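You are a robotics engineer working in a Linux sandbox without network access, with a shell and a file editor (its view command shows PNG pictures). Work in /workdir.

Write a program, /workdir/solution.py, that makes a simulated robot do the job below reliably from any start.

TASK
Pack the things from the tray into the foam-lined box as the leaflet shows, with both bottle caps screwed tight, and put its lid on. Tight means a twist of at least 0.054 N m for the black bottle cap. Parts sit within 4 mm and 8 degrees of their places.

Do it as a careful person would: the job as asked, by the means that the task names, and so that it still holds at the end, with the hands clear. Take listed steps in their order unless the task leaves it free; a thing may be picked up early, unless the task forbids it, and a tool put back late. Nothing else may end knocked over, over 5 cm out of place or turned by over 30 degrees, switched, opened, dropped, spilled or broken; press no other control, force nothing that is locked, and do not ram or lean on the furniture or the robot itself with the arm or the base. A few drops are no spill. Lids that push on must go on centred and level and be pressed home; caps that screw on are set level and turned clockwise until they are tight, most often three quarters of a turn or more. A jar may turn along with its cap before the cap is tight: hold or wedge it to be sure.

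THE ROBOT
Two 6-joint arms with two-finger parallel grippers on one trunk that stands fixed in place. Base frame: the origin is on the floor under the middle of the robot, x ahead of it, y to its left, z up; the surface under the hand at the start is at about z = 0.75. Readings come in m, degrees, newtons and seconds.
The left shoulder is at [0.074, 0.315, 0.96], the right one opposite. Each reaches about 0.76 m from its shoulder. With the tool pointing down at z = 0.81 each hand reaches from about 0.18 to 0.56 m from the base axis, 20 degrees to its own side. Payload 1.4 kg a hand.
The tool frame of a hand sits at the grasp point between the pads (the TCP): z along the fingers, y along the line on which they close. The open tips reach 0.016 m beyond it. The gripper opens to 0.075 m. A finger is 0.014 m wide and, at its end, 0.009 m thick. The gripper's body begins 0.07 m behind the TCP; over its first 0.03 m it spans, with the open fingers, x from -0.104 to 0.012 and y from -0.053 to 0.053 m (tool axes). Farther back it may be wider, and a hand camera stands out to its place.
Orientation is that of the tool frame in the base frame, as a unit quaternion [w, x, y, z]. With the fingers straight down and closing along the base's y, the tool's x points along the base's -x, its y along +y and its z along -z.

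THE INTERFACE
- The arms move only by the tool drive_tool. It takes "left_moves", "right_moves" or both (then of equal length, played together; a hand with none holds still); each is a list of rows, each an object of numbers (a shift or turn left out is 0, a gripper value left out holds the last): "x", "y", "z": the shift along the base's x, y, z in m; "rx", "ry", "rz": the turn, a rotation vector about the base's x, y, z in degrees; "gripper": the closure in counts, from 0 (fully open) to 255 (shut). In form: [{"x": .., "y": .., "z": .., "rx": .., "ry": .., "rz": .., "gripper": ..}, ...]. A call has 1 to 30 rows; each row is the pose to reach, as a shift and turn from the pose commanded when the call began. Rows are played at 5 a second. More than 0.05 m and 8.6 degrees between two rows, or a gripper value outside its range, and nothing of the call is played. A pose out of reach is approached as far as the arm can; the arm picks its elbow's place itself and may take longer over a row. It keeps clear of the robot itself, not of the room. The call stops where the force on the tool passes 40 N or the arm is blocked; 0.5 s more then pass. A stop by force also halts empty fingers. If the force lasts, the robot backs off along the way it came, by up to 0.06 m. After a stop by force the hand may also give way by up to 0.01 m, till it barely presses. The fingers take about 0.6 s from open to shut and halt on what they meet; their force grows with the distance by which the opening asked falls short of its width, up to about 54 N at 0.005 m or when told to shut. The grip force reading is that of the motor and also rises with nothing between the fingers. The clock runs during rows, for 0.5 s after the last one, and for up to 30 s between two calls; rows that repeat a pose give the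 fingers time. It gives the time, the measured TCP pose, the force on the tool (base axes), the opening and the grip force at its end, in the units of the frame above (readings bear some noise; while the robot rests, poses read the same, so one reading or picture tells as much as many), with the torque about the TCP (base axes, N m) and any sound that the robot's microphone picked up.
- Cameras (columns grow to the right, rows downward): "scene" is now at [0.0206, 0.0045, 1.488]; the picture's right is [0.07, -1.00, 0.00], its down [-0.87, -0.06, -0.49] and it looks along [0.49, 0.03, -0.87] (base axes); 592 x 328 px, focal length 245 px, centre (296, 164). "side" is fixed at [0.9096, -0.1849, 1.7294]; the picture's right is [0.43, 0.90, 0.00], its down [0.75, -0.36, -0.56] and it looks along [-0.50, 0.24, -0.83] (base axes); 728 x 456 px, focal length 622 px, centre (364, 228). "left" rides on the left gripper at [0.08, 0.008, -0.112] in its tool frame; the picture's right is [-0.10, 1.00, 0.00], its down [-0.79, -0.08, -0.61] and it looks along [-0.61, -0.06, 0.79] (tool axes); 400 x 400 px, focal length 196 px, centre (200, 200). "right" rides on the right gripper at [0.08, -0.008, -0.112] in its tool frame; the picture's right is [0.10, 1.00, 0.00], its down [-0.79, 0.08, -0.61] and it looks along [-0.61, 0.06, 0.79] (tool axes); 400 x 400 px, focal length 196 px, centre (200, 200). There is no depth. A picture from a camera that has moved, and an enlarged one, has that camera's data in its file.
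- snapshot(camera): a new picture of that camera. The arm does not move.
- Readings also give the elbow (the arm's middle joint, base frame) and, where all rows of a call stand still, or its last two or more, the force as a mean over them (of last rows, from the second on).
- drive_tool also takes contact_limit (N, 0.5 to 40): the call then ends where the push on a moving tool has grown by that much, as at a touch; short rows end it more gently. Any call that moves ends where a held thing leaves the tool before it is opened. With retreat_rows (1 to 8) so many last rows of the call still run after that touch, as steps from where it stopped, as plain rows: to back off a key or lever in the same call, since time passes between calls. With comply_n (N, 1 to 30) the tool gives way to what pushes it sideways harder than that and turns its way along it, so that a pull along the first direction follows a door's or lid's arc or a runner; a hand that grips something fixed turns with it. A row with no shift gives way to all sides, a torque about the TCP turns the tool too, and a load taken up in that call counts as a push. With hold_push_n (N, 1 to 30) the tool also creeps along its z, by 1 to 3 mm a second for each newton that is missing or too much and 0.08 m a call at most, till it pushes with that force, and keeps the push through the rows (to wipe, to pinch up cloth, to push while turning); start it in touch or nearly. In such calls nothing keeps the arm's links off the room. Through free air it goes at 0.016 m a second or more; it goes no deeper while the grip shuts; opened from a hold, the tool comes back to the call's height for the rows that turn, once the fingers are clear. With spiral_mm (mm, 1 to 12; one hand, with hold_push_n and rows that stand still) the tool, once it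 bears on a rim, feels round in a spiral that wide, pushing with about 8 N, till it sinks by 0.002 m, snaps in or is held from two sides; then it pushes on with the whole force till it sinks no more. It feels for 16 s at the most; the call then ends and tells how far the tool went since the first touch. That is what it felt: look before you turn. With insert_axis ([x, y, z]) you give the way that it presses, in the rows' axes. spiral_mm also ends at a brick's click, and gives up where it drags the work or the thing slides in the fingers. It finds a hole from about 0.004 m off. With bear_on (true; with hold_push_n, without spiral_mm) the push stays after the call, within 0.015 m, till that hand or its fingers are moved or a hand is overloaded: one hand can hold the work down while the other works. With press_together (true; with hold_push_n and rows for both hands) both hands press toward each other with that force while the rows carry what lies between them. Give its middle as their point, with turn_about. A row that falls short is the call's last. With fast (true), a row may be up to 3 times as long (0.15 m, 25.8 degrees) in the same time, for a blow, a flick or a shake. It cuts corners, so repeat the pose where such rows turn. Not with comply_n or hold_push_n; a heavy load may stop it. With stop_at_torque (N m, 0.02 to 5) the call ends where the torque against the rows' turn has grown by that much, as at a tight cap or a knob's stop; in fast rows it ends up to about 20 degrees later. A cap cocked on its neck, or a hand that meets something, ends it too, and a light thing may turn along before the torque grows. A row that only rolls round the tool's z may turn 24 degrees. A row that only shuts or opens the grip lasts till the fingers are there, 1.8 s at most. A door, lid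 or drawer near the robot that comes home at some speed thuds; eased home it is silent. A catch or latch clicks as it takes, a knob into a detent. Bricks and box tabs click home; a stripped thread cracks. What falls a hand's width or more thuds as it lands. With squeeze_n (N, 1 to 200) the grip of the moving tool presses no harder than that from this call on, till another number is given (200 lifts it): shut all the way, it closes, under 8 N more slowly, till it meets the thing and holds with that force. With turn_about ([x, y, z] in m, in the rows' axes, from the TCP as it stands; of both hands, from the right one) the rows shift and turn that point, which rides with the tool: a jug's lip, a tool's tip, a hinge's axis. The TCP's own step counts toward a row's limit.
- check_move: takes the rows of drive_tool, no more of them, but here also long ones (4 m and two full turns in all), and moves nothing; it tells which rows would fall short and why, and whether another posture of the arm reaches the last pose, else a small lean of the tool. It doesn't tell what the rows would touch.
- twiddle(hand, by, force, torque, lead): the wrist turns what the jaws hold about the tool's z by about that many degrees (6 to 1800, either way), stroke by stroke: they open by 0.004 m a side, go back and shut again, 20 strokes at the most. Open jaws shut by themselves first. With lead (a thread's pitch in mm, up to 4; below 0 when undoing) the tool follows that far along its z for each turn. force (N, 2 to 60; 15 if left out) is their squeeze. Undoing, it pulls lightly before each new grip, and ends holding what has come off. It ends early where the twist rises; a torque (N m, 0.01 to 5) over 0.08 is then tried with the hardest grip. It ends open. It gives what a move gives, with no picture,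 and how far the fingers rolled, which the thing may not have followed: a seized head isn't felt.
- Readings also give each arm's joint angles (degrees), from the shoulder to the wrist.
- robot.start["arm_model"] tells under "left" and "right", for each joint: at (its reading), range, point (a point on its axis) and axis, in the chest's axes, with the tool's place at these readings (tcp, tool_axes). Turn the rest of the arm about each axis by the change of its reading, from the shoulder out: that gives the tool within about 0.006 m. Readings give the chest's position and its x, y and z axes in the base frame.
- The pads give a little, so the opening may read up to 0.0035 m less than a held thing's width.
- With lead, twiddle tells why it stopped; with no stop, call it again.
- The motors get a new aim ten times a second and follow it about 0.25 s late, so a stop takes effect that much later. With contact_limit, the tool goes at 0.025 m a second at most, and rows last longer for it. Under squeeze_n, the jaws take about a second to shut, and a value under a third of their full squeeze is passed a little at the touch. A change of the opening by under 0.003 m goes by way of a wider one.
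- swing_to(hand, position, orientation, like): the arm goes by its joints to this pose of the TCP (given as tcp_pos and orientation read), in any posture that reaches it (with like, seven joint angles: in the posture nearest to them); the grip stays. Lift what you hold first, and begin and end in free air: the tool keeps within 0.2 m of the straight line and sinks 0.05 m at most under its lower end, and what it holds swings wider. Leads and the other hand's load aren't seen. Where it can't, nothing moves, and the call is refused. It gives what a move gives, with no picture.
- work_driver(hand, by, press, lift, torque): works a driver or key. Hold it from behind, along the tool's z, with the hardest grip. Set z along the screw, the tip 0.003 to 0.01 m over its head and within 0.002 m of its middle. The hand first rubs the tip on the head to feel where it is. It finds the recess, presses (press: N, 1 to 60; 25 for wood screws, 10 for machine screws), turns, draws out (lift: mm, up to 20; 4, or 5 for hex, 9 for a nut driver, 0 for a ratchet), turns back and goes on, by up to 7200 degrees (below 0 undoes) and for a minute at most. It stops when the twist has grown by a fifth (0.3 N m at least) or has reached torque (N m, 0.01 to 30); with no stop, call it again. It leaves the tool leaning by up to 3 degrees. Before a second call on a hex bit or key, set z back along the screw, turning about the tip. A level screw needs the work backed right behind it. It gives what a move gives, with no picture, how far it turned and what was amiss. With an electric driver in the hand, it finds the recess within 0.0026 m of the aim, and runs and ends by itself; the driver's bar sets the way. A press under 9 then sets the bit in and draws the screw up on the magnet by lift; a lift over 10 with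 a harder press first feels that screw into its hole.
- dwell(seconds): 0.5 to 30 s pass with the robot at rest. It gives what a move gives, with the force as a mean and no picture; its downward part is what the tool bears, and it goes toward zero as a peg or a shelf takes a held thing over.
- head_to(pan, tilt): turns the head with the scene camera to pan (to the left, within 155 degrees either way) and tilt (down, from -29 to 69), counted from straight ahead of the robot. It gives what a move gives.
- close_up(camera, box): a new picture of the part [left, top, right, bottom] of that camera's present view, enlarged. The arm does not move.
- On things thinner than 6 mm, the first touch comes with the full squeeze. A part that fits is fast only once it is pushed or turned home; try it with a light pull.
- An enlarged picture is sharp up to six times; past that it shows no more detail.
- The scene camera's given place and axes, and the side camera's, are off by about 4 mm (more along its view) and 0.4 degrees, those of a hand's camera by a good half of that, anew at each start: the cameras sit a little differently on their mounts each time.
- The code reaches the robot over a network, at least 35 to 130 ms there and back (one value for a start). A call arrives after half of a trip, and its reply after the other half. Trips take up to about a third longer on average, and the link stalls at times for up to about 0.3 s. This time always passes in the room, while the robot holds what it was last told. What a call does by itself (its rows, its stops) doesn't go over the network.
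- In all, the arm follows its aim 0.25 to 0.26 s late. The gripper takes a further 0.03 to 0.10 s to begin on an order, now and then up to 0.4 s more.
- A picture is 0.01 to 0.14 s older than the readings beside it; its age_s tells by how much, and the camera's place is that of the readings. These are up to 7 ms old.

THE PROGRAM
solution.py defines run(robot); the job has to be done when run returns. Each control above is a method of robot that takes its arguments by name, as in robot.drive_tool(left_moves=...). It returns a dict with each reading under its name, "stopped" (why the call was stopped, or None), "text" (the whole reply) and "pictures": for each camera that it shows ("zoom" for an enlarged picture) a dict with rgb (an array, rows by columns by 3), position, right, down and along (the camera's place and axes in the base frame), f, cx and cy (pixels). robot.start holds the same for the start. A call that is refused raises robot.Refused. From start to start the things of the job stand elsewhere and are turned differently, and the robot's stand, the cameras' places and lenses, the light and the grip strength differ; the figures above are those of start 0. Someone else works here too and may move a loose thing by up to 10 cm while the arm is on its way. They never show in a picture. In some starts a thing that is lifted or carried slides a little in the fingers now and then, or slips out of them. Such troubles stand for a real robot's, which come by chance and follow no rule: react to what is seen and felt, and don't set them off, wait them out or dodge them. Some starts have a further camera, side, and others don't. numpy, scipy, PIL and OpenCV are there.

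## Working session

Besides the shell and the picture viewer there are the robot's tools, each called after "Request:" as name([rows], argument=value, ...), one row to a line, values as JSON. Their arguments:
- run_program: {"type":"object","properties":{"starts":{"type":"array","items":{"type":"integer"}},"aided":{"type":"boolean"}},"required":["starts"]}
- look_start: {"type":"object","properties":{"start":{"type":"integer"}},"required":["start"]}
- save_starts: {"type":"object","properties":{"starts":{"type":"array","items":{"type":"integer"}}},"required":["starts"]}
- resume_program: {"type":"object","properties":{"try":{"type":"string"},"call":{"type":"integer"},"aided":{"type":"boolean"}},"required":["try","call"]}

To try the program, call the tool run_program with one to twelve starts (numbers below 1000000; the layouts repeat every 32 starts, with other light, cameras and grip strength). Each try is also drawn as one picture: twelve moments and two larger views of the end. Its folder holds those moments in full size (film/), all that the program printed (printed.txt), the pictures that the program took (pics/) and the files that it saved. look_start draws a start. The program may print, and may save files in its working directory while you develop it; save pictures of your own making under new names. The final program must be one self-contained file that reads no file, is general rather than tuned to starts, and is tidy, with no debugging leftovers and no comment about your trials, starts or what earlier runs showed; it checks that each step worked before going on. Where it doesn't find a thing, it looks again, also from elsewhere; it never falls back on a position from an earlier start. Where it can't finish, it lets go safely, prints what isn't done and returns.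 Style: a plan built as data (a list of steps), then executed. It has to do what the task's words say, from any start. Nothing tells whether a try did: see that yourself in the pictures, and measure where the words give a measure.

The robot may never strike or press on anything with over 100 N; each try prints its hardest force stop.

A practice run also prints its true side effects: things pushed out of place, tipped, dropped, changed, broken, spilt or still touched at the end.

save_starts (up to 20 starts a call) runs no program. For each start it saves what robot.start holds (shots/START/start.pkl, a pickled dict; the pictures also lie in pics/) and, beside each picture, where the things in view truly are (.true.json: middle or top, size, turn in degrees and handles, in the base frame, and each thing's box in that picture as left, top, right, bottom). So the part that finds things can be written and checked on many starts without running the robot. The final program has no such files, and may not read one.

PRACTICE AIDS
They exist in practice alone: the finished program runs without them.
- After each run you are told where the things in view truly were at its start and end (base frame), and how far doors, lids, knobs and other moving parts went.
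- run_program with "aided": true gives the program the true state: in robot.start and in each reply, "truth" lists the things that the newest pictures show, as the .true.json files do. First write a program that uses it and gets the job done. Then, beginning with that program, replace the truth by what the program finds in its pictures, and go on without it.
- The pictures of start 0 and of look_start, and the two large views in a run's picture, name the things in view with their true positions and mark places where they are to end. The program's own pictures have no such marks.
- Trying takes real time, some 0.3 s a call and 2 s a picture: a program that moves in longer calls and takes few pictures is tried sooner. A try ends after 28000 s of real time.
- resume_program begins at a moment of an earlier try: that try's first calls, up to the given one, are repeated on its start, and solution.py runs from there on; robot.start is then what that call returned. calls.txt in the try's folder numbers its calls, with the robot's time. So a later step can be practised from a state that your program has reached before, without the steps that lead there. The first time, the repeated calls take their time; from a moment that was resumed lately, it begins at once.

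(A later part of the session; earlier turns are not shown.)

```bash
cd /workdir; cat src/10_geo.py src/20_shape.py src/30_cat.py
```

```text
"""Packs the travel kit as its leaflet shows and closes the box.

The cameras find the box, the tray, the lid and every part by fitting shape models to
edges in the pictures. Each arm is first calibrated against the box. A planner picks
grasps, and resting places where a part has to change hands or be stood up.
Lengths are in metres and angles in radians, unless a name or a comment says otherwise.
"""
import itertools
from collections import Counter
from dataclasses import dataclass
from functools import cache, partial

import cv2
import numpy as np
from scipy.ndimage import maximum_filter
from scipy.spatial import ConvexHull
from scipy.spatial.transform import Rotation

MM = 1e-3
DEG = np.pi / 180
X, Y, Z = 0, 1, 2
TABLE_Z = 0.75


class Trouble(Exception):
    """A step did not work."""


# ---------------------------------------------------------------- poses (4 x 4 matrices)

def turn(axis, angle):
    """Turn about one axis; an array of angles gives an array of poses."""
    angle = np.asarray(angle, float)
    pose = np.zeros(angle.shape + (4, 4))
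    i, j = (axis + 1) % 3, (axis + 2) % 3
    pose[..., axis, axis] = pose[..., 3, 3] = 1
    pose[..., i, i] = pose[..., j, j] = np.cos(angle)
    pose[..., j, i] = np.sin(angle)
    pose[..., i, j] = -np.sin(angle)
    return pose


def shift(x=0.0, y=0.0, z=0.0):
    """Translation; arrays give an array of poses."""
    point = np.stack(np.broadcast_arrays(x, y, z), -1)
    pose = np.tile(np.eye(4), point.shape[:-1] + (1, 1))
    pose[..., :3, 3] = point
    return pose


def to_pose(step):
    """Pose from a rotation vector and a translation."""
    pose = shift(*step[3:])
    pose[:3, :3] = Rotation.from_rotvec(step[:3]).as_matrix()
    return pose


def to_step(pose):
    """Rotation vector and translation of a pose."""
    return np.concatenate([Rotation.from_matrix(pose[..., :3, :3]).as_rotvec(), pose[..., :3, 3]], -1)


def inverse(pose):
    return np.linalg.inv(pose)


def apply(pose, points):
    return np.atleast_2d(points) @ np.swapaxes(pose[..., :3, :3], -1, -2) + pose[..., None, :3, 3]


def standing(x, y, z, yaw):
    return shift(x, y, z) @ turn(Z, yaw)


def yaw_of(pose):
    return np.arctan2(pose[..., 1, 0], pose[..., 0, 0])


def gap(a, b):
    """Distance and angle between two poses."""
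    step = to_step(inverse(a) @ b)
    return np.linalg.norm(step[3:]), np.linalg.norm(step[:3])


def blend(a, b, part):
    """The pose that lies the given part of the way from a to b."""
    return a @ to_pose(to_step(inverse(a) @ b) * part)


def unit(vectors):
    vectors = np.asarray(vectors, float)
    return vectors / np.maximum(np.linalg.norm(vectors, axis=-1, keepdims=True), 1e-12)


def spread(turns_deg, shifts_mm):
    """How unsure a pose is: a matrix whose columns are steps of one standard deviation, in its own axes."""
    return np.diag(np.r_[np.broadcast_to(turns_deg, 3) * DEG, np.broadcast_to(shifts_mm, 3) * MM] + 1e-7)


def lever(pose):
    """Takes small steps from the axes of a pose into the axes in which that pose is given."""
    axes = pose[:3, :3]
    return np.block([[axes, np.zeros((3, 3))], [np.cross(pose[:3, 3], axes.T).T, axes]])


# ---------------------------------------------------------------- kinematics

SHOULDER = {'left': shift(0.06, 0.3, 0.96), 'right': shift(0.06, -0.3, 0.96)}
POINT_DOWN = turn(Y, np.pi)
JOINT_AXES = (Z, Y, Y, Y, X, Z)
LINKS = (shift(0.02), shift(z=0.264), shift(0.245, 0, 0.06), shift(z=-0.074), shift(),
         shift(-0.044, 0, -0.1663) @ POINT_DOWN)
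JOINT_LOW = np.array([-148, -88, -88, -178, -88, -118]) * DEG
JOINT_HIGH = np.array([148, 118, 85, -2, 88, 118]) * DEG


def link_frames(joints):
    """The frame behind each joint and, last, the tool; all in the shoulder's frame."""
    frames, pose = [], np.eye(4)
    for i, (axis, link) in enumerate(zip(JOINT_AXES, LINKS)):
        frames.append(pose @ turn(axis, joints[..., i]))
        pose = frames[-1] @ link
    return frames + [pose]


def forward(joints):
    return link_frames(joints)[-1]


def backward(tool):
    """Joint angles for tool poses in the shoulder's frame; NaN where out of reach."""
    hand = tool @ inverse(LINKS[5])
    wrist = hand[..., :3, 3]
    swing = np.arctan2(wrist[..., 1], wrist[..., 0])
    m = turn(Z, -swing) @ hand
    pitch = np.arctan2(m[..., 0, 2], m[..., 2, 2])
    out = np.hypot(wrist[..., 0], wrist[..., 1]) - 0.02 + 0.074 * np.sin(pitch)
    up = wrist[..., 2] + 0.074 * np.cos(pitch)
    upper, fore = 0.264, np.hypot(0.245, 0.06)
    cosine = (out ** 2 + up ** 2 - upper ** 2 - fore ** 2) / (2 * upper * fore)
    bend = np.where(abs(cosine) <= 1, np.arccos(np.clip(cosine, -1, 1)), np.nan)
    lift = np.arctan2(out, up) - np.arctan2(fore * np.sin(bend), upper + fore * np.cos(bend))
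    elbow = bend - np.arctan2(0.245, 0.06)
    return np.stack([swing, lift, elbow, pitch - lift - elbow, -np.arcsin(np.clip(m[..., 1, 2], -1, 1)),
                     np.arctan2(m[..., 1, 0], m[..., 1, 1])], -1)


def weight_torques(joints):
    """Torque of the arm's own weight about each joint."""
    frames = link_frames(joints)
    at = [frame[..., :3, 3] for frame in frames]
    hand = (frames[6] @ [-0.04, 0, -0.09, 1])[..., :3]
    masses = [(1.3, (at[1] + at[2]) / 2), (1.0, (at[2] + at[3]) / 2), (0.4, (at[3] + at[4]) / 2), (0.35, at[4]),
              (0.6, hand)]
    torques = []
    for i, axis in enumerate(JOINT_AXES):
        lever = sum(mass * (place - at[i]) for mass, place in masses[max(i - 1, 0):])
        torques.append((np.cross(lever, [0, 0, -9.81]) * frames[i][..., :3, axis]).sum(-1))
    return np.stack(torques, -1)


# ---------------------------------------------------------------- shapes (given in mm)

class Solid:
    """A convex body: the hull of some corners, grown by a rounding radius."""

    def __init__(self, corners, radius=0.0):
        self.corners = np.asarray(corners, float) * MM
        self.radius = radius * MM
        self.hull = ConvexHull(self.corners)
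        self.planes = np.unique(self.hull.equations.round(6), axis=0)
        self.middle = (self.corners.min(0) + self.corners.max(0)) / 2
        self.half = np.ptp(self.corners, axis=0) / 2 + self.radius
        self.reach = np.linalg.norm(self.corners - self.middle, axis=1).max() + self.radius

    def edges(self):
        """Each edge as its two ends, the normals of its two faces and the radius."""
        faces, normals = self.hull.simplices, self.hull.equations[:, :3]
        for i, neighbours in enumerate(self.hull.neighbors):
            for j in neighbours[neighbours > i]:
                if normals[i] @ normals[j] < 0.9999:
                    a, b = self.corners[np.intersect1d(faces[i], faces[j])]
                    yield a, b, normals[i], normals[j], self.radius

    def hides(self, points, eye, margin):
        """Which of the sight lines from the points to the eye pass through the body."""
        sight = eye - points
        depth = points @ self.planes[:, :3].T + self.planes[:, 3] - margin - self.radius * (1 if margin > 0 else 0.55)
        rate = sight @ self.planes[:, :3].T
        crossing = -depth / np.where(abs(rate) < 1e-12, 1e-12, rate)
        enter = np.where(rate <= -1e-12, crossing, 0).max(1)
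        leave = np.where(rate > -1e-12, crossing, 1).min(1)
        return np.maximum(enter, 0) < np.minimum(leave, 1)


def block(width, depth, bottom, top, x=0.0, y=0.0, radius=0.0):
    return Solid([(x + i * (width / 2 - radius), y + j * (depth / 2 - radius), z)
                  for i in (-1, 1) for j in (-1, 1) for z in (bottom + radius, top - radius)], radius)


def oblong(width, depth, z, x=0.0, y=0.0):
    return [(x + i * width / 2, y + j * depth / 2, z) for i, j in ((-1, -1), (1, -1), (1, 1), (-1, 1))]


def ring(diameter, z, x=0.0, y=0.0, sides=24):
    return [(x + diameter / 2 * np.cos(a), y + diameter / 2 * np.sin(a), z)
            for a in (np.arange(sides) + 0.5) * 2 * np.pi / sides]


def drum(diameter, bottom, top, radius=0.0):
    return Solid(ring(diameter - 2 * radius, bottom + radius) + ring(diameter - 2 * radius, top - radius), radius)


def outline(corners):
    """The edges of a closed line drawn on a flat face, anticlockwise as seen from outside."""
    corners = np.asarray(corners, float) * MM
    normal = unit(np.cross(corners[1] - corners[0], corners[2] - corners[1]))
    return [(a, b, normal, normal, 0.0) for a, b in zip(corners, np.roll(corners, -1, 0))]


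def labels(width, bottom, top, depth):
    """The outlines of a label on the front face and of one on the back face."""
    return [edge for side in (-1, 1)
            for edge in outline([(-side * x, side * depth / 2, z)
                                 for x, z, _ in oblong(width, top - bottom, 0, y=(top + bottom) / 2)])]


class Shape:
    """The solids of a thing, with points along its marks and, if bare, along the solids' own edges."""

    def __init__(self, solids, marks=(), spacing=2.0, bare=True):
        self.solids = solids
        rows = []
        for a, b, first, second, radius in [*marks, *(edge for solid in solids if bare for edge in solid.edges())]:
            length = np.linalg.norm(b - a)
            count = max(1, int(length / (spacing * MM)))
            for part in (np.arange(count) + 0.5) / count:
                rows.append(np.r_[a + part * (b - a), (b - a) / length, first, second, radius])
        rows = np.array(rows)
        self.points, self.along, self.first, self.second, self.radius = np.split(rows, [3, 6, 9, 12], 1)
        self.low = np.min([solid.corners.min(0) - solid.radius for solid in solids], 0)
        self.high = np.max([solid.corners.max(0) + solid.radius for solid in solids], 0)
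        self.middle = (self.low + self.high) / 2
        self.size = self.high - self.low
        self.corners = np.array(list(itertools.product(*zip(self.low, self.high))))

    def contour(self, eye):
        """The edge points that face an eye (in the shape's frame), and which of them are on the outline."""
        sight = unit(eye - self.points)
        first, second = (self.first * sight).sum(1), (self.second * sight).sum(1)
        rim = (first > 0) != (second > 0)
        bend = (self.first * self.second).sum(1)
        crease = (np.minimum(first, second) > 0.12) & ((bend < 0.7) | (bend > 0.9999))
        outward = self.first + self.second
        across = unit(np.cross(self.along, sight))
        across *= np.sign((across * outward).sum(1))[:, None]
        points = self.points + self.radius * np.where(rim[:, None], across, unit(outward))
        return points, np.flatnonzero(rim | crease), rim


# ---------------------------------------------------------------- the kit

FOAM_TOP, POCKET_FLOOR, BOX_TOP, TRAY_FLOOR, LID_TOP = 30, 10, 90, 4, 28
POCKETS = {  # middle and size in the box's frame; round ones have no depth
    'left battery': (-77, 61, 105, 25), 'soap': (0, 61, 36, 22), 'right battery': (77, 61, 105, 25),
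    'adaptor': (-98, 5, 62, 32), 'heater': (-33, 5, 52, 29), 'charger': (15.5, 5, 29, 29),
    'white reel': (58, 5, 40, 20), 'red reel': (107, 5, 40, 20),
    'plasters': (-105, -55, 42, 20), 'white tube': (-58, -55, 24, 0), 'brown bottle': (-18, -55, 26, 26),
    'teal bottle': (18, -55, 26, 26), 'green tube': (56, -55, 24, 0), 'cotton buds': (90, -55, 20, 28),
    'thread': (119, -55, 22, 22)}


@dataclass(frozen=True)
class Place:
    """Where a part goes in the box's frame, with the heights of its foot as it enters and once it is in."""
    kind: str
    x: float
    y: float
    mouth: float
    floor: float


PLACES = {name: Place(name.removeprefix('left ').removeprefix('right '), *np.array([x, y, FOAM_TOP, POCKET_FLOOR]) * MM)
          for name, (x, y, *_) in POCKETS.items()}
PLACES |= {f'{colour} cap': Place('cap', *np.array([*POCKETS[f'{colour} bottle'][:2], 73, 66]) * MM)
           for colour in ('teal', 'brown')}
PLACES['lid'] = Place('lid', 0, 0, BOX_TOP * MM, 65 * MM)


@cache
def box_shape(filled=(), spacing=4.0):
    edges = outline(oblong(276, 196, BOX_TOP)) + outline(oblong(270, 190, BOX_TOP))
    for name, (x, y, width, depth) in POCKETS.items():
        edges += outline(oblong(18, 8, FOAM_TOP + 0.3, x, y + (depth or width) / 2 + 7))
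        if name not in filled:
            edges += outline(oblong(width, depth, FOAM_TOP, x, y) if depth else ring(width, FOAM_TOP, x, y, 16))
    walls = [block(276, 3, 0, BOX_TOP, y=y) for y in (-96.5, 96.5)]
    walls += [block(3, 196, 0, BOX_TOP, x=x) for x in (-136.5, 136.5)]
    return Shape(walls + [block(270, 190, 0, FOAM_TOP)], edges, spacing, bare=False)


def rounded(width, depth, z, radius):
    return [(x + radius * np.cos(a), y + radius * np.sin(a), z)
            for k, (x, y, _) in enumerate(oblong(width - 2 * radius, depth - 2 * radius, z))
            for a in np.linspace(k - 2, k - 1, 4) * np.pi / 2]


TRAY = Shape([Solid(rounded(337, 297, 0, 14) + rounded(340, 300, 10, 14))], spacing=6)
TRAY_SOLIDS = [block(340, 300, 0, TRAY_FLOOR), *(block(340, 4, 0, 11, y=y) for y in (-148, 148)),
               *(block(4, 300, 0, 11, x=x) for x in (-168, 168))]
LID = Shape([block(285, 205, 0, LID_TOP), block(44, 14, 24, 46, radius=3)], outline(oblong(72, 26, 29)), 4)
BOX = Shape([block(276, 196, 0, BOX_TOP)])


def bottle():
    return Shape([block(24, 24, 0, 52, radius=3.8), drum(12.9, 51, 63, 0.7)],
                 outline(ring(8.8, 63)) + labels(16.2, 25.3, 45.6, 24))


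def plug(width, depth, height, radius, marks=()):
    prongs = [block(1.4, 6.3, height - 1, height + 16, x=x) for x in (-6.4, 6.4)]
    return Shape([block(width, depth, 0, height, radius=radius)] + prongs, marks)


def reel():
    flanges = [block(38, 18, z, z + 5, radius=1.6) for z in (0, 49)]
    plugs = [block(13.6, 8, 52, 60, x=x, radius=1) for x in (-9, 9)]
    return Shape(flanges + [block(35, 15, 0, 54, radius=3)] + plugs)


def tube():
    crimp = [(x * 1.5, y * 0.065, z) for x, y, z in ring(20, 76)]
    return Shape([drum(21.7, 0, 17), Solid(ring(21.7, 17) + crimp)])


def carton(width, depth, height):
    return Shape([block(width, depth, 0, height)])


SLITS = [edge for k in range(4) for edge in labels(28.4, 22.1 + 6.3 * k, 24.2 + 6.3 * k, 27)]
SHAPES = {
    'teal bottle': bottle(), 'brown bottle': bottle(), 'cap': Shape([drum(20.2, 0, 13), drum(20.8, 12.2, 18.2)]),
    'soap': carton(34, 20, 56), 'battery': Shape([block(103, 23, 0, 66, radius=2.3)], labels(66.4, 24.5, 61.2, 23)),
    'charger': plug(27, 27, 40, 2.6), 'heater': plug(50, 27, 56, 7, SLITS), 'adaptor': plug(60, 30, 46, 2.7),
    'red reel': reel(), 'white reel': reel(), 'green tube': tube(), 'white tube': tube(),
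    'thread': carton(20, 20, 46), 'cotton buds': carton(18, 26, 72), 'plasters': carton(40, 18, 50), 'lid': LID}


WIDEST = 0.075


@cache
def hand_solids(opening_mm, filled=False):
    """The fingers and the body of a hand, in the tool's frame; if filled, with the room between the fingers' backs."""
    steps = [(16.3, 4.7, -7, 9), (4.7, -10.5, -31.5, 11), (-10.5, -33, -50, 18.5), (-33, -48, -79, 23)]
    fingers = [block(8 - back, thick, upper, lower, (8 + back) / 2, side * (opening_mm + thick) / 2)
               for lower, upper, back, thick in steps for side in (-1, 1)]
    if filled:
        fingers[2:] = [block(8 - back, opening_mm + 2 * thick, upper, lower, (8 + back) / 2)
                       for lower, upper, back, thick in steps[1:]]
    roots = block(116, opening_mm + 48, -70, -48, x=-46)
    return fingers + [roots, block(116, 108, -105, -68, x=-46), block(70, 70, -200, -105, x=-44),
                      block(100, 40, -138, -108, x=50)]
```

```bash
cd /workdir; cat src/40_see.py src/45_room.py src/50_arm.py
```

```text
# ---------------------------------------------------------------- pictures and model fitting

def camera_pose(picture):
    pose = shift(*picture['position'])
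    pose[:3, :3] = Rotation.from_matrix(np.c_[picture['right'], picture['down'], picture['along']]).as_matrix()
    return pose


class View:
    """A picture with its camera's pose, and what of the robot stands in its way."""

    def __init__(self, picture, pose=None, blockers=()):
        self.rgb = np.asarray(picture['rgb'], np.uint8)
        self.focal = float(picture['f'])
        self.centre = np.array([picture['cx'], picture['cy']], float) - 0.5
        self.pose = camera_pose(picture) if pose is None else pose
        self.blockers = list(blockers)
        self.contrast = 8 * np.log(cv2.GaussianBlur(self.rgb.astype(np.float32), (0, 0), 0.6) + 50)

    def project(self, points):
        local = apply(inverse(self.pose), points)
        return local[..., :2] / np.maximum(local[..., 2:], 1e-3) * self.focal + self.centre

    def sees(self, points, blockers=(), margin=1 * MM):
        """Which points lie in the picture and are not behind a (pose, solids) blocker."""
        pixels = self.project(points)
        seen = (pixels > 3).all(1) & (pixels < np.array(self.rgb.shape[1::-1]) - 4).all(1)
        for pose, solids in [*self.blockers, *blockers]:
            if seen.any():
                local = apply(inverse(pose), np.vstack([points[seen], self.pose[:3, 3]]))
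                seen[seen] = ~hidden(local[:-1], local[-1], solids, margin)
        return seen

    def edge_peaks(self, pixels, normals, reach):
        """Offsets and strengths of the edges that cross short lines through the pixels."""
        offsets = np.arange(-reach - 1, reach + 1.01, 0.5)
        lines = pixels[:, None] + offsets[:, None] * normals[:, None]
        sideways = (normals[:, ::-1] * [1, -1])[:, None] * (1.0 if self.focal < 500 else 2.0)
        profile = sum(sample(self.contrast, lines + k * sideways, cv2.INTER_CUBIC) for k in (-1, 0, 1)) / 3
        slope = np.linalg.norm(profile[:, 2:] - profile[:, :-2], axis=2)
        before, here, after = slope[:, :-2], slope[:, 1:-1], slope[:, 2:]
        place = offsets[2:-2] + 0.25 * (before - after) / np.minimum(before - 2 * here + after, -1e-6)
        peak = (here > before) & (here >= after)
        return np.where(peak, place, 0), np.where(peak, here ** 2 / (here ** 2 + 0.15), 0)


def sample(image, pixels, how=cv2.INTER_LINEAR):
    pixels = np.clip(pixels, -10, 30000).astype(np.float32)
    return cv2.remap(image, pixels[..., 0], pixels[..., 1], how, borderMode=cv2.BORDER_REPLICATE)


def hidden(points, eye, solids, margin):
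    sight = unit(points - eye)
    result = np.zeros(len(points), bool)
    for solid in solids:
        offset = solid.middle - eye
        near = offset @ offset - (sight @ offset) ** 2 < (solid.reach + abs(margin)) ** 2
        if near.any():
            result[near] |= solid.hides(points[near], eye, margin)
    return result


def visible_edges(shape, pose, view, blockers=()):
    """The edge points of a shape that a view shows, with their directions (both in its frame) and worth."""
    eye = (inverse(pose) @ view.pose)[:3, 3]
    points, index, rim = shape.contour(eye)
    index = index[view.sees(apply(pose, points[index]), blockers)]
    index = index[~hidden(points[index], eye, shape.solids, -0.3 * MM)]
    sharp = rim[index] | (shape.radius[index, 0] < 1 * MM)
    return points[index], shape.along[index], np.where(sharp, 1.0, 0.3)


def edge_geometry(points, along, pose, view):
    """Pixels and picture normals of edge points, and how a small step of the pose moves them along those."""
    relative = inverse(view.pose) @ pose
    local, direction = apply(relative, points), along @ relative[:3, :3].T
    flat = local[:, :2] / local[:, 2:]
    normals = unit(direction[:, :2] - flat * direction[:, 2:])[:, ::-1] * [-1, 1]
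    by_shift = view.focal / local[:, 2:] * np.c_[normals, -(normals * flat).sum(1)] @ relative[:3, :3]
    return flat * view.focal + view.centre, normals, np.c_[np.cross(points, by_shift), by_shift]


@dataclass
class Fit:
    pose: np.ndarray
    support: float      # the share of the edge points in view that lie on an edge of the picture
    count: int          # how many edge points were in view
    information: np.ndarray


def pixels_per_metre(shape, pose, view):
    return view.focal / np.linalg.norm(apply(pose, shape.middle)[0] - view.pose[:3, 3])


def refine(shape, start, views, sigma, slack, blockers=(), expected=None, grain=0.1 * MM):
    """Moves a shape onto the nearest edges in the views, sought within some slack at first and a grain at last.

    The pose is held to the expected one (the start, if none is given) by the standard deviations sigma.
    """
    pose, expected = start, start if expected is None else expected
    scales = [pixels_per_metre(shape, start, view) for view in views]
    edges = [visible_edges(shape, pose, view, blockers) for view in views]
    if not any(len(worth) for _, _, worth in edges):
        return Fit(start, 0.0, 0, np.zeros((6, 6)))
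    finest, prior = max(grain, 0.6 / max(scales)), inverse(sigma @ sigma.T)
    for width in [*np.geomspace(max(slack, finest), finest, 2 + int(2.5 * np.log(max(slack / finest, 1)))), finest]:
        rows = [match_edges(*edge, pose, view, max(width * scale, 0.6))
                for edge, view, scale in zip(edges, views, scales) if len(edge[0])]
        slopes, offsets, strengths, worth = (np.concatenate(column) for column in zip(*rows))
        strain, change = to_step(inverse(expected) @ pose), np.zeros(6)
        for _ in range(3):
            weights = worth * strengths / (1 + (offsets - slopes @ change) ** 2) ** 2 / 4
            information = slopes.T * weights @ slopes
            change = np.linalg.solve(information + prior, slopes.T * weights @ offsets - prior @ strain)
        pose = pose @ to_pose(change)
    support = np.average(strengths * np.exp(-(offsets - slopes @ change) ** 2 / 8), weights=worth)
    return Fit(pose, support, len(worth), information)


def match_edges(points, along, worth, pose, view, width):
    """For each edge point the likeliest edge within about width pixels, in units of that width."""
    pixels, normals, slopes = edge_geometry(points, along, pose, view)
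    offsets, strengths = view.edge_peaks(pixels, normals, int(2 * width + 1.5))
    best = np.arange(len(pixels)), (strengths * np.exp(-offsets ** 2 / (2 * (width + 0.5) ** 2))).argmax(1)
    return slopes / width, offsets[best] / width, strengths[best], worth


def fit(shape, expected, views, sigma, blockers=(), grain=0.1 * MM, tries=3):
    """The pose that suits the views best, of those that lie within a few sigma of the expected one."""
    bins, rows = 49, []
    for view in views:
        points, along, worth = visible_edges(shape, expected, view, blockers)
        if len(points):
            pick = slice(None, None, 1 + len(points) * len(views) // 300)
            pixels, normals, slopes = edge_geometry(points[pick], along[pick], expected, view)
            reach = int(np.clip(3 * np.linalg.norm(slopes @ sigma, axis=1).max(), 6, 120))
            offsets, strengths = view.edge_peaks(pixels, normals, reach)
            cell, profiles = 2 * reach / (bins - 1), np.zeros((len(pixels), bins), np.float32)
            cells = np.rint(offsets.clip(-reach, reach) / cell).astype(int) + bins // 2
            np.maximum.at(profiles, (np.arange(len(pixels))[:, None], cells), strengths * worth[pick, None])
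            rows.append((slopes @ sigma / cell, profiles))
    if not rows:
        return Fit(expected, 0.0, 0, np.zeros((6, 6)))
    slopes, profiles = (np.concatenate(column) for column in zip(*rows))
    random = np.random.default_rng(0)
    steps = 1.2 * random.standard_normal((1500, 6))
    for blur, jitter in ((1.6, 0.3), (1.0, 0.15), (0.6, 0.0)):
        bumps = np.max([np.roll(profiles, k, 1) * np.exp(-k * k / (2 * blur ** 2)) for k in range(-3, 4)], 0)
        bumps = bumps - 0.5 * bumps.mean(1, keepdims=True)
        index = np.rint(steps @ slopes.T).astype(int).clip(-(bins // 2), bins // 2) + bins // 2
        score = bumps[np.arange(len(bumps)), index].mean(1) - 0.004 * (steps ** 2).sum(1)
        steps = steps[np.argsort(-score)[:100]]
        steps = np.repeat(steps, 10, 0) + jitter * random.standard_normal((1000, 6)) if jitter else steps
    found = []
    while len(steps) and len(found) < tries:
        slack = np.linalg.norm(np.r_[[np.linalg.norm(shape.size) / 2] * 3, 1, 1, 1] * sigma.T) / 8
        found.append(refine(shape, expected @ to_pose(sigma @ steps[0]), views, sigma, slack, blockers, expected, grain))
        steps = steps[np.sqrt((((steps - steps[0]) @ slopes.T) ** 2).mean(1)) > 1.2]
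    strains = [np.linalg.solve(sigma, to_step(inverse(expected) @ one.pose)) for one in found]
    return found[np.argmax([one.support - 0.004 * strain @ strain for one, strain in zip(found, strains)])]


def edge_maps(image, blur):
    """How clearly each pixel lies on an edge, for eight directions of the edge's normal."""
    dx, dy = cv2.Sobel(image, -1, 1, 0) / 8, cv2.Sobel(image, -1, 0, 1) / 8
    xx, xy, yy = (cv2.transform(product, np.ones((1, 3))) for product in (dx * dx, dx * dy, dy * dy))
    angles = np.arange(8) * np.pi / 8
    slopes = [np.sqrt(abs(c * c * xx + 2 * c * s * xy + s * s * yy)) for c, s in zip(np.cos(angles), np.sin(angles))]
    clear = [np.maximum(slopes[k] - slopes[k - 4], 0) for k in range(8)]
    return np.array([cv2.GaussianBlur((edge / (edge + 0.4)).astype(np.float32), (0, 0), blur) for edge in clear])


def direction_bins(normals):
    return np.round(np.arctan2(normals[:, 1], normals[:, 0]) / np.pi * 8).astype(int) % 8


def correlate(maps, layers, cells, reach):
    """Mean of the maps under a pattern of cells, for each shift of the pattern within reach (in x and y)."""
    (nx, ny), total = reach, 0
    for layer, (x, y) in zip(layers, np.round(cells).astype(int)):
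        total = total + maps[layer][y - ny:y + ny + 1, x - nx:x + nx + 1]
    return total / len(layers)


def peaks(scores, count, apart):
    """Indices of the highest local maxima."""
    tops = np.argwhere(scores >= maximum_filter(scores, apart, mode='nearest'))
    return tops[np.argsort(-scores[tuple(tops.T)], kind='stable')[:count]]


def sweep(shape, view, middle, reach, yaws, cell, count):
    """The likeliest poses of an upright shape within reach of a point, judged by its upper edges."""
    upper = np.maximum(shape.first[:, 2], shape.second[:, 2]) > 0.99
    points, along = shape.points[upper], shape.along[upper]
    heights, layer = np.unique(points[:, 2].round(3), return_inverse=True)
    reach = (np.array(reach) / cell).astype(int)
    half = reach + int(np.linalg.norm(points[:, :2], axis=1).max() / cell) + 2
    xs, ys = np.meshgrid(*(middle[i] + np.arange(-half[i], half[i] + 1) * cell for i in (X, Y)))
    planes = [view.project(np.dstack([xs, ys, np.full_like(xs, middle[Z] + height)])) for height in heights]
    maps = np.concatenate([edge_maps(sample(view.contrast, plane), 1.0) for plane in planes])
    scores = []
    for yaw in yaws:
        normals = apply(turn(Z, yaw + np.pi / 2), along)
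        cells = apply(turn(Z, yaw), points)[:, :2] / cell + half
        scores.append(correlate(maps, layer * 8 + direction_bins(normals), cells, reach))
    return [standing(middle[X] + (i - reach[X]) * cell, middle[Y] + (j - reach[Y]) * cell, middle[Z], yaws[k])
            for k, j, i in peaks(np.array(scores), count, 5)]


def align(shape, pose, view, reach, blockers=()):
    """Fits a shape in a view whose camera may point well off: by reach pixels, and rolled."""
    maps = np.pad(edge_maps(view.contrast, 1.2), ((0, 0), (reach, reach), (reach, reach)))
    guesses = []
    for roll, closer in itertools.product((-7, -3.5, 0, 3.5, 7), (-10, 0, 10)):
        relative = shift(z=closer * MM) @ turn(Z, roll * DEG) @ inverse(view.pose) @ pose
        points, along, _ = visible_edges(shape, view.pose @ relative, view, blockers)
        if len(points) < 20:
            continue
        pixels, normals, _ = edge_geometry(points[::2], along[::2], view.pose @ relative, view)
        scores = correlate(maps, direction_bins(normals), pixels + reach, (reach, reach))
        moved = np.array(np.unravel_index(scores.argmax(), scores.shape))[::-1] - reach
        before, after = (unit(np.r_[(pixels.mean(0) + d - view.centre) / view.focal, 1]) for d in (0, moved))
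        guesses.append((scores.max(), view.pose @ to_pose(np.r_[np.cross(before, after), 0, 0, 0]) @ relative))
    guesses.sort(key=lambda guess: -guess[0])
    fits = [refine(shape, guess, [view], spread(10, 40), 5 * MM, blockers) for _, guess in guesses[:3]]
    return max(fits, key=lambda found: found.support, default=Fit(pose, 0.0, 0, np.zeros((6, 6))))


# ---------------------------------------------------------------- keeping clear of things

@cache
def directions(solid):
    """The distinct directions of a solid's faces and of its edges."""
    def distinct(vectors):
        same = abs(vectors @ vectors.T) > 0.999
        return vectors[~np.tril(same, -1).any(1)]
    return distinct(solid.planes[:, :3]), distinct(unit([b - a for a, b, *_ in solid.edges()]))


def separation(solid, poses, half):
    """The widest gap along any axis between a solid, at each pose, and a block about the origin."""
    faces, edges = (vectors @ np.swapaxes(poses[:, :3, :3], 1, 2) for vectors in directions(solid))
    crossed = np.cross(edges[:, :, None], np.eye(3)).reshape(len(poses), -1, 3)
    axes = unit(np.concatenate([np.broadcast_to(np.eye(3), (len(poses), 3, 3)), faces, crossed + [0, 0, 1e-9]], 1))
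    extent = axes @ np.swapaxes(apply(poses, solid.corners), 1, 2)
    return (np.maximum(extent.min(2), -extent.max(2)) - abs(axes) @ half).max(1) - solid.radius


def clearance(solids, poses, obstacles, enough=0.03):
    """The least distance from solids, at each of the poses, to the bounds of (pose, solids) obstacles."""
    poses = np.asarray(poses).reshape(-1, 4, 4)
    least = np.full(len(poses), enough)
    blocks = [(pose @ shift(*solid.middle), solid.half) for pose, group in obstacles for solid in group]
    if not blocks or not len(poses):
        return least
    into, halves = inverse(np.array([pose for pose, _ in blocks])), np.array([half for _, half in blocks])
    for solid in solids:
        middles = apply(into, apply(poses, solid.middle)[:, 0])
        bounds = np.linalg.norm(np.maximum(abs(middles) - halves[:, None], 0), axis=2) - solid.reach
        for i in np.argsort(bounds.min(1)):
            near = (bounds[i] < least) & (least > 0)
            if near.any():
                least[near] = np.minimum(least[near], separation(solid, into[i] @ poses[near], halves[i]))
    return least


# ---------------------------------------------------------------- the arms

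OFFSET, BASE, MOUNT, SAG = slice(0, 6), slice(6, 12), slice(12, 18), slice(18, 24)
USUAL_ERRORS = np.r_[np.zeros(7), -0.7, np.zeros(10), 0, 0.05, 0.09, 0.35, 1.08, 0] * DEG
ERROR_SIGMA = np.r_[np.array([0.7, 0.7, 1, 4, 3, 4]) * DEG, np.diag(spread(0.4, (15, 6, 6))), np.diag(spread(0.25, 2.5)),
                    np.array([0.01, 0.04, 0.06, 0.25, 0.25, 0.1]) * DEG]
PICTURE_SIGMA = spread(0.08, 0.4)
PLAY = np.array([0.095, 0.045, 0.025, 0.025, 0.025, 0.065]) * DEG   # by which a link trails its motor
FRICTION = np.array([0.11, 0.23, 0.18, 0.16, 0.12, 0.18]) * DEG     # by which a motor trails its aim


class ArmModel:
    """Where the tool and its camera truly are at given joint readings."""

    def __init__(self, side, mount):
        self.shoulder, self.mount = SHOULDER[side], mount
        self.errors = USUAL_ERRORS.copy()
        self.covariance = np.diag(ERROR_SIGMA ** 2)
        self.sightings = []

    def tool(self, joints, errors=None):
        errors = self.errors if errors is None else errors
        true = joints + errors[OFFSET] + errors[SAG] * weight_torques(joints)
        return self.shoulder @ to_pose(errors[BASE]) @ forward(true)

    def camera_in_tool(self, errors=None):
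        return self.mount @ to_pose((self.errors if errors is None else errors)[MOUNT])

    def joints(self, tool):
        """The readings at which the tool is truly at these poses."""
        joints = backward(inverse(self.shoulder @ to_pose(self.errors[BASE])) @ tool) - self.errors[OFFSET]
        return joints - self.errors[SAG] * weight_torques(joints)

    def leeway(self, tool, which=slice(0, 6)):
        """The angle by which the joints stay inside their limits; negative where a pose can't be reached."""
        true = backward(inverse(self.shoulder @ to_pose(self.errors[BASE])) @ tool)
        low, high = true - np.maximum(self.errors[OFFSET], 0), true - np.minimum(self.errors[OFFSET], 0)
        limits = np.minimum(low - JOINT_LOW, JOINT_HIGH - high)[..., which].min(-1)
        elbow_bent, off_body = (low[..., 2] + 60 * DEG) / 2, low[..., 1] + 32 * DEG
        return np.nan_to_num(np.min([limits, elbow_bent, off_body], 0), nan=-1.0)

    def learn(self, joints, camera, found, landmark):
        """Takes in a fit of a landmark, seen by a camera that was thought to be at the given pose."""
        seen = inverse(camera) @ found.pose
        shake = lever(inverse(seen)) @ PICTURE_SIGMA
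        noise = shake @ shake.T + inverse(found.information + inverse(spread(20, 100) ** 2))
        self.sightings.append((joints, seen, np.linalg.cholesky(inverse(noise)).T, landmark))

    def solve(self):
        """Fits the errors to all sightings and gives each one's misfit, in standard deviations."""
        joints, seen, weights, landmarks = map(np.array, zip(*self.sightings))

        def misfit(errors):
            camera = self.tool(joints, errors) @ self.camera_in_tool(errors)
            return (weights @ to_step(inverse(camera @ seen) @ landmarks)[..., None])[..., 0]

        for step in range(6):
            residual = misfit(self.errors)
            slopes = np.stack([(misfit(self.errors + 1e-6 * e) - residual) / 1e-6 for e in np.eye(24)], -1)
            size = np.sqrt((residual ** 2).mean(1))
            trust = np.repeat(1 / (1 + (size / max(2, 2 * np.median(size))) ** 2) ** 2, 6)
            slopes = slopes.reshape(-1, 24)
            self.covariance = inverse(slopes.T * trust @ slopes + np.diag(ERROR_SIGMA ** -2))
            pull = slopes.T * trust @ residual.ravel() + (self.errors - USUAL_ERRORS) / ERROR_SIGMA ** 2
            self.errors = self.errors - self.covariance @ pull
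        return size


def read_pose(reply, side):
    w, x, y, z = reply[side + '_orientation']
    pose = shift(*reply[side + '_tcp_pos'])
    pose[:3, :3] = Rotation.from_quat([x, y, z, w]).as_matrix()
    return pose


def read_joints(reply, side):
    joints = backward(inverse(SHOULDER[side]) @ read_pose(reply, side))
    if np.isnan(joints).any():
        q, sign = reply[side + '_joint angles'], 1 if side == 'left' else -1
        joints = np.array([-sign * q[0], q[1], q[3] - 90, q[4] - 90, sign * (q[5] - 90), sign * q[6]]) * DEG
    return joints
```

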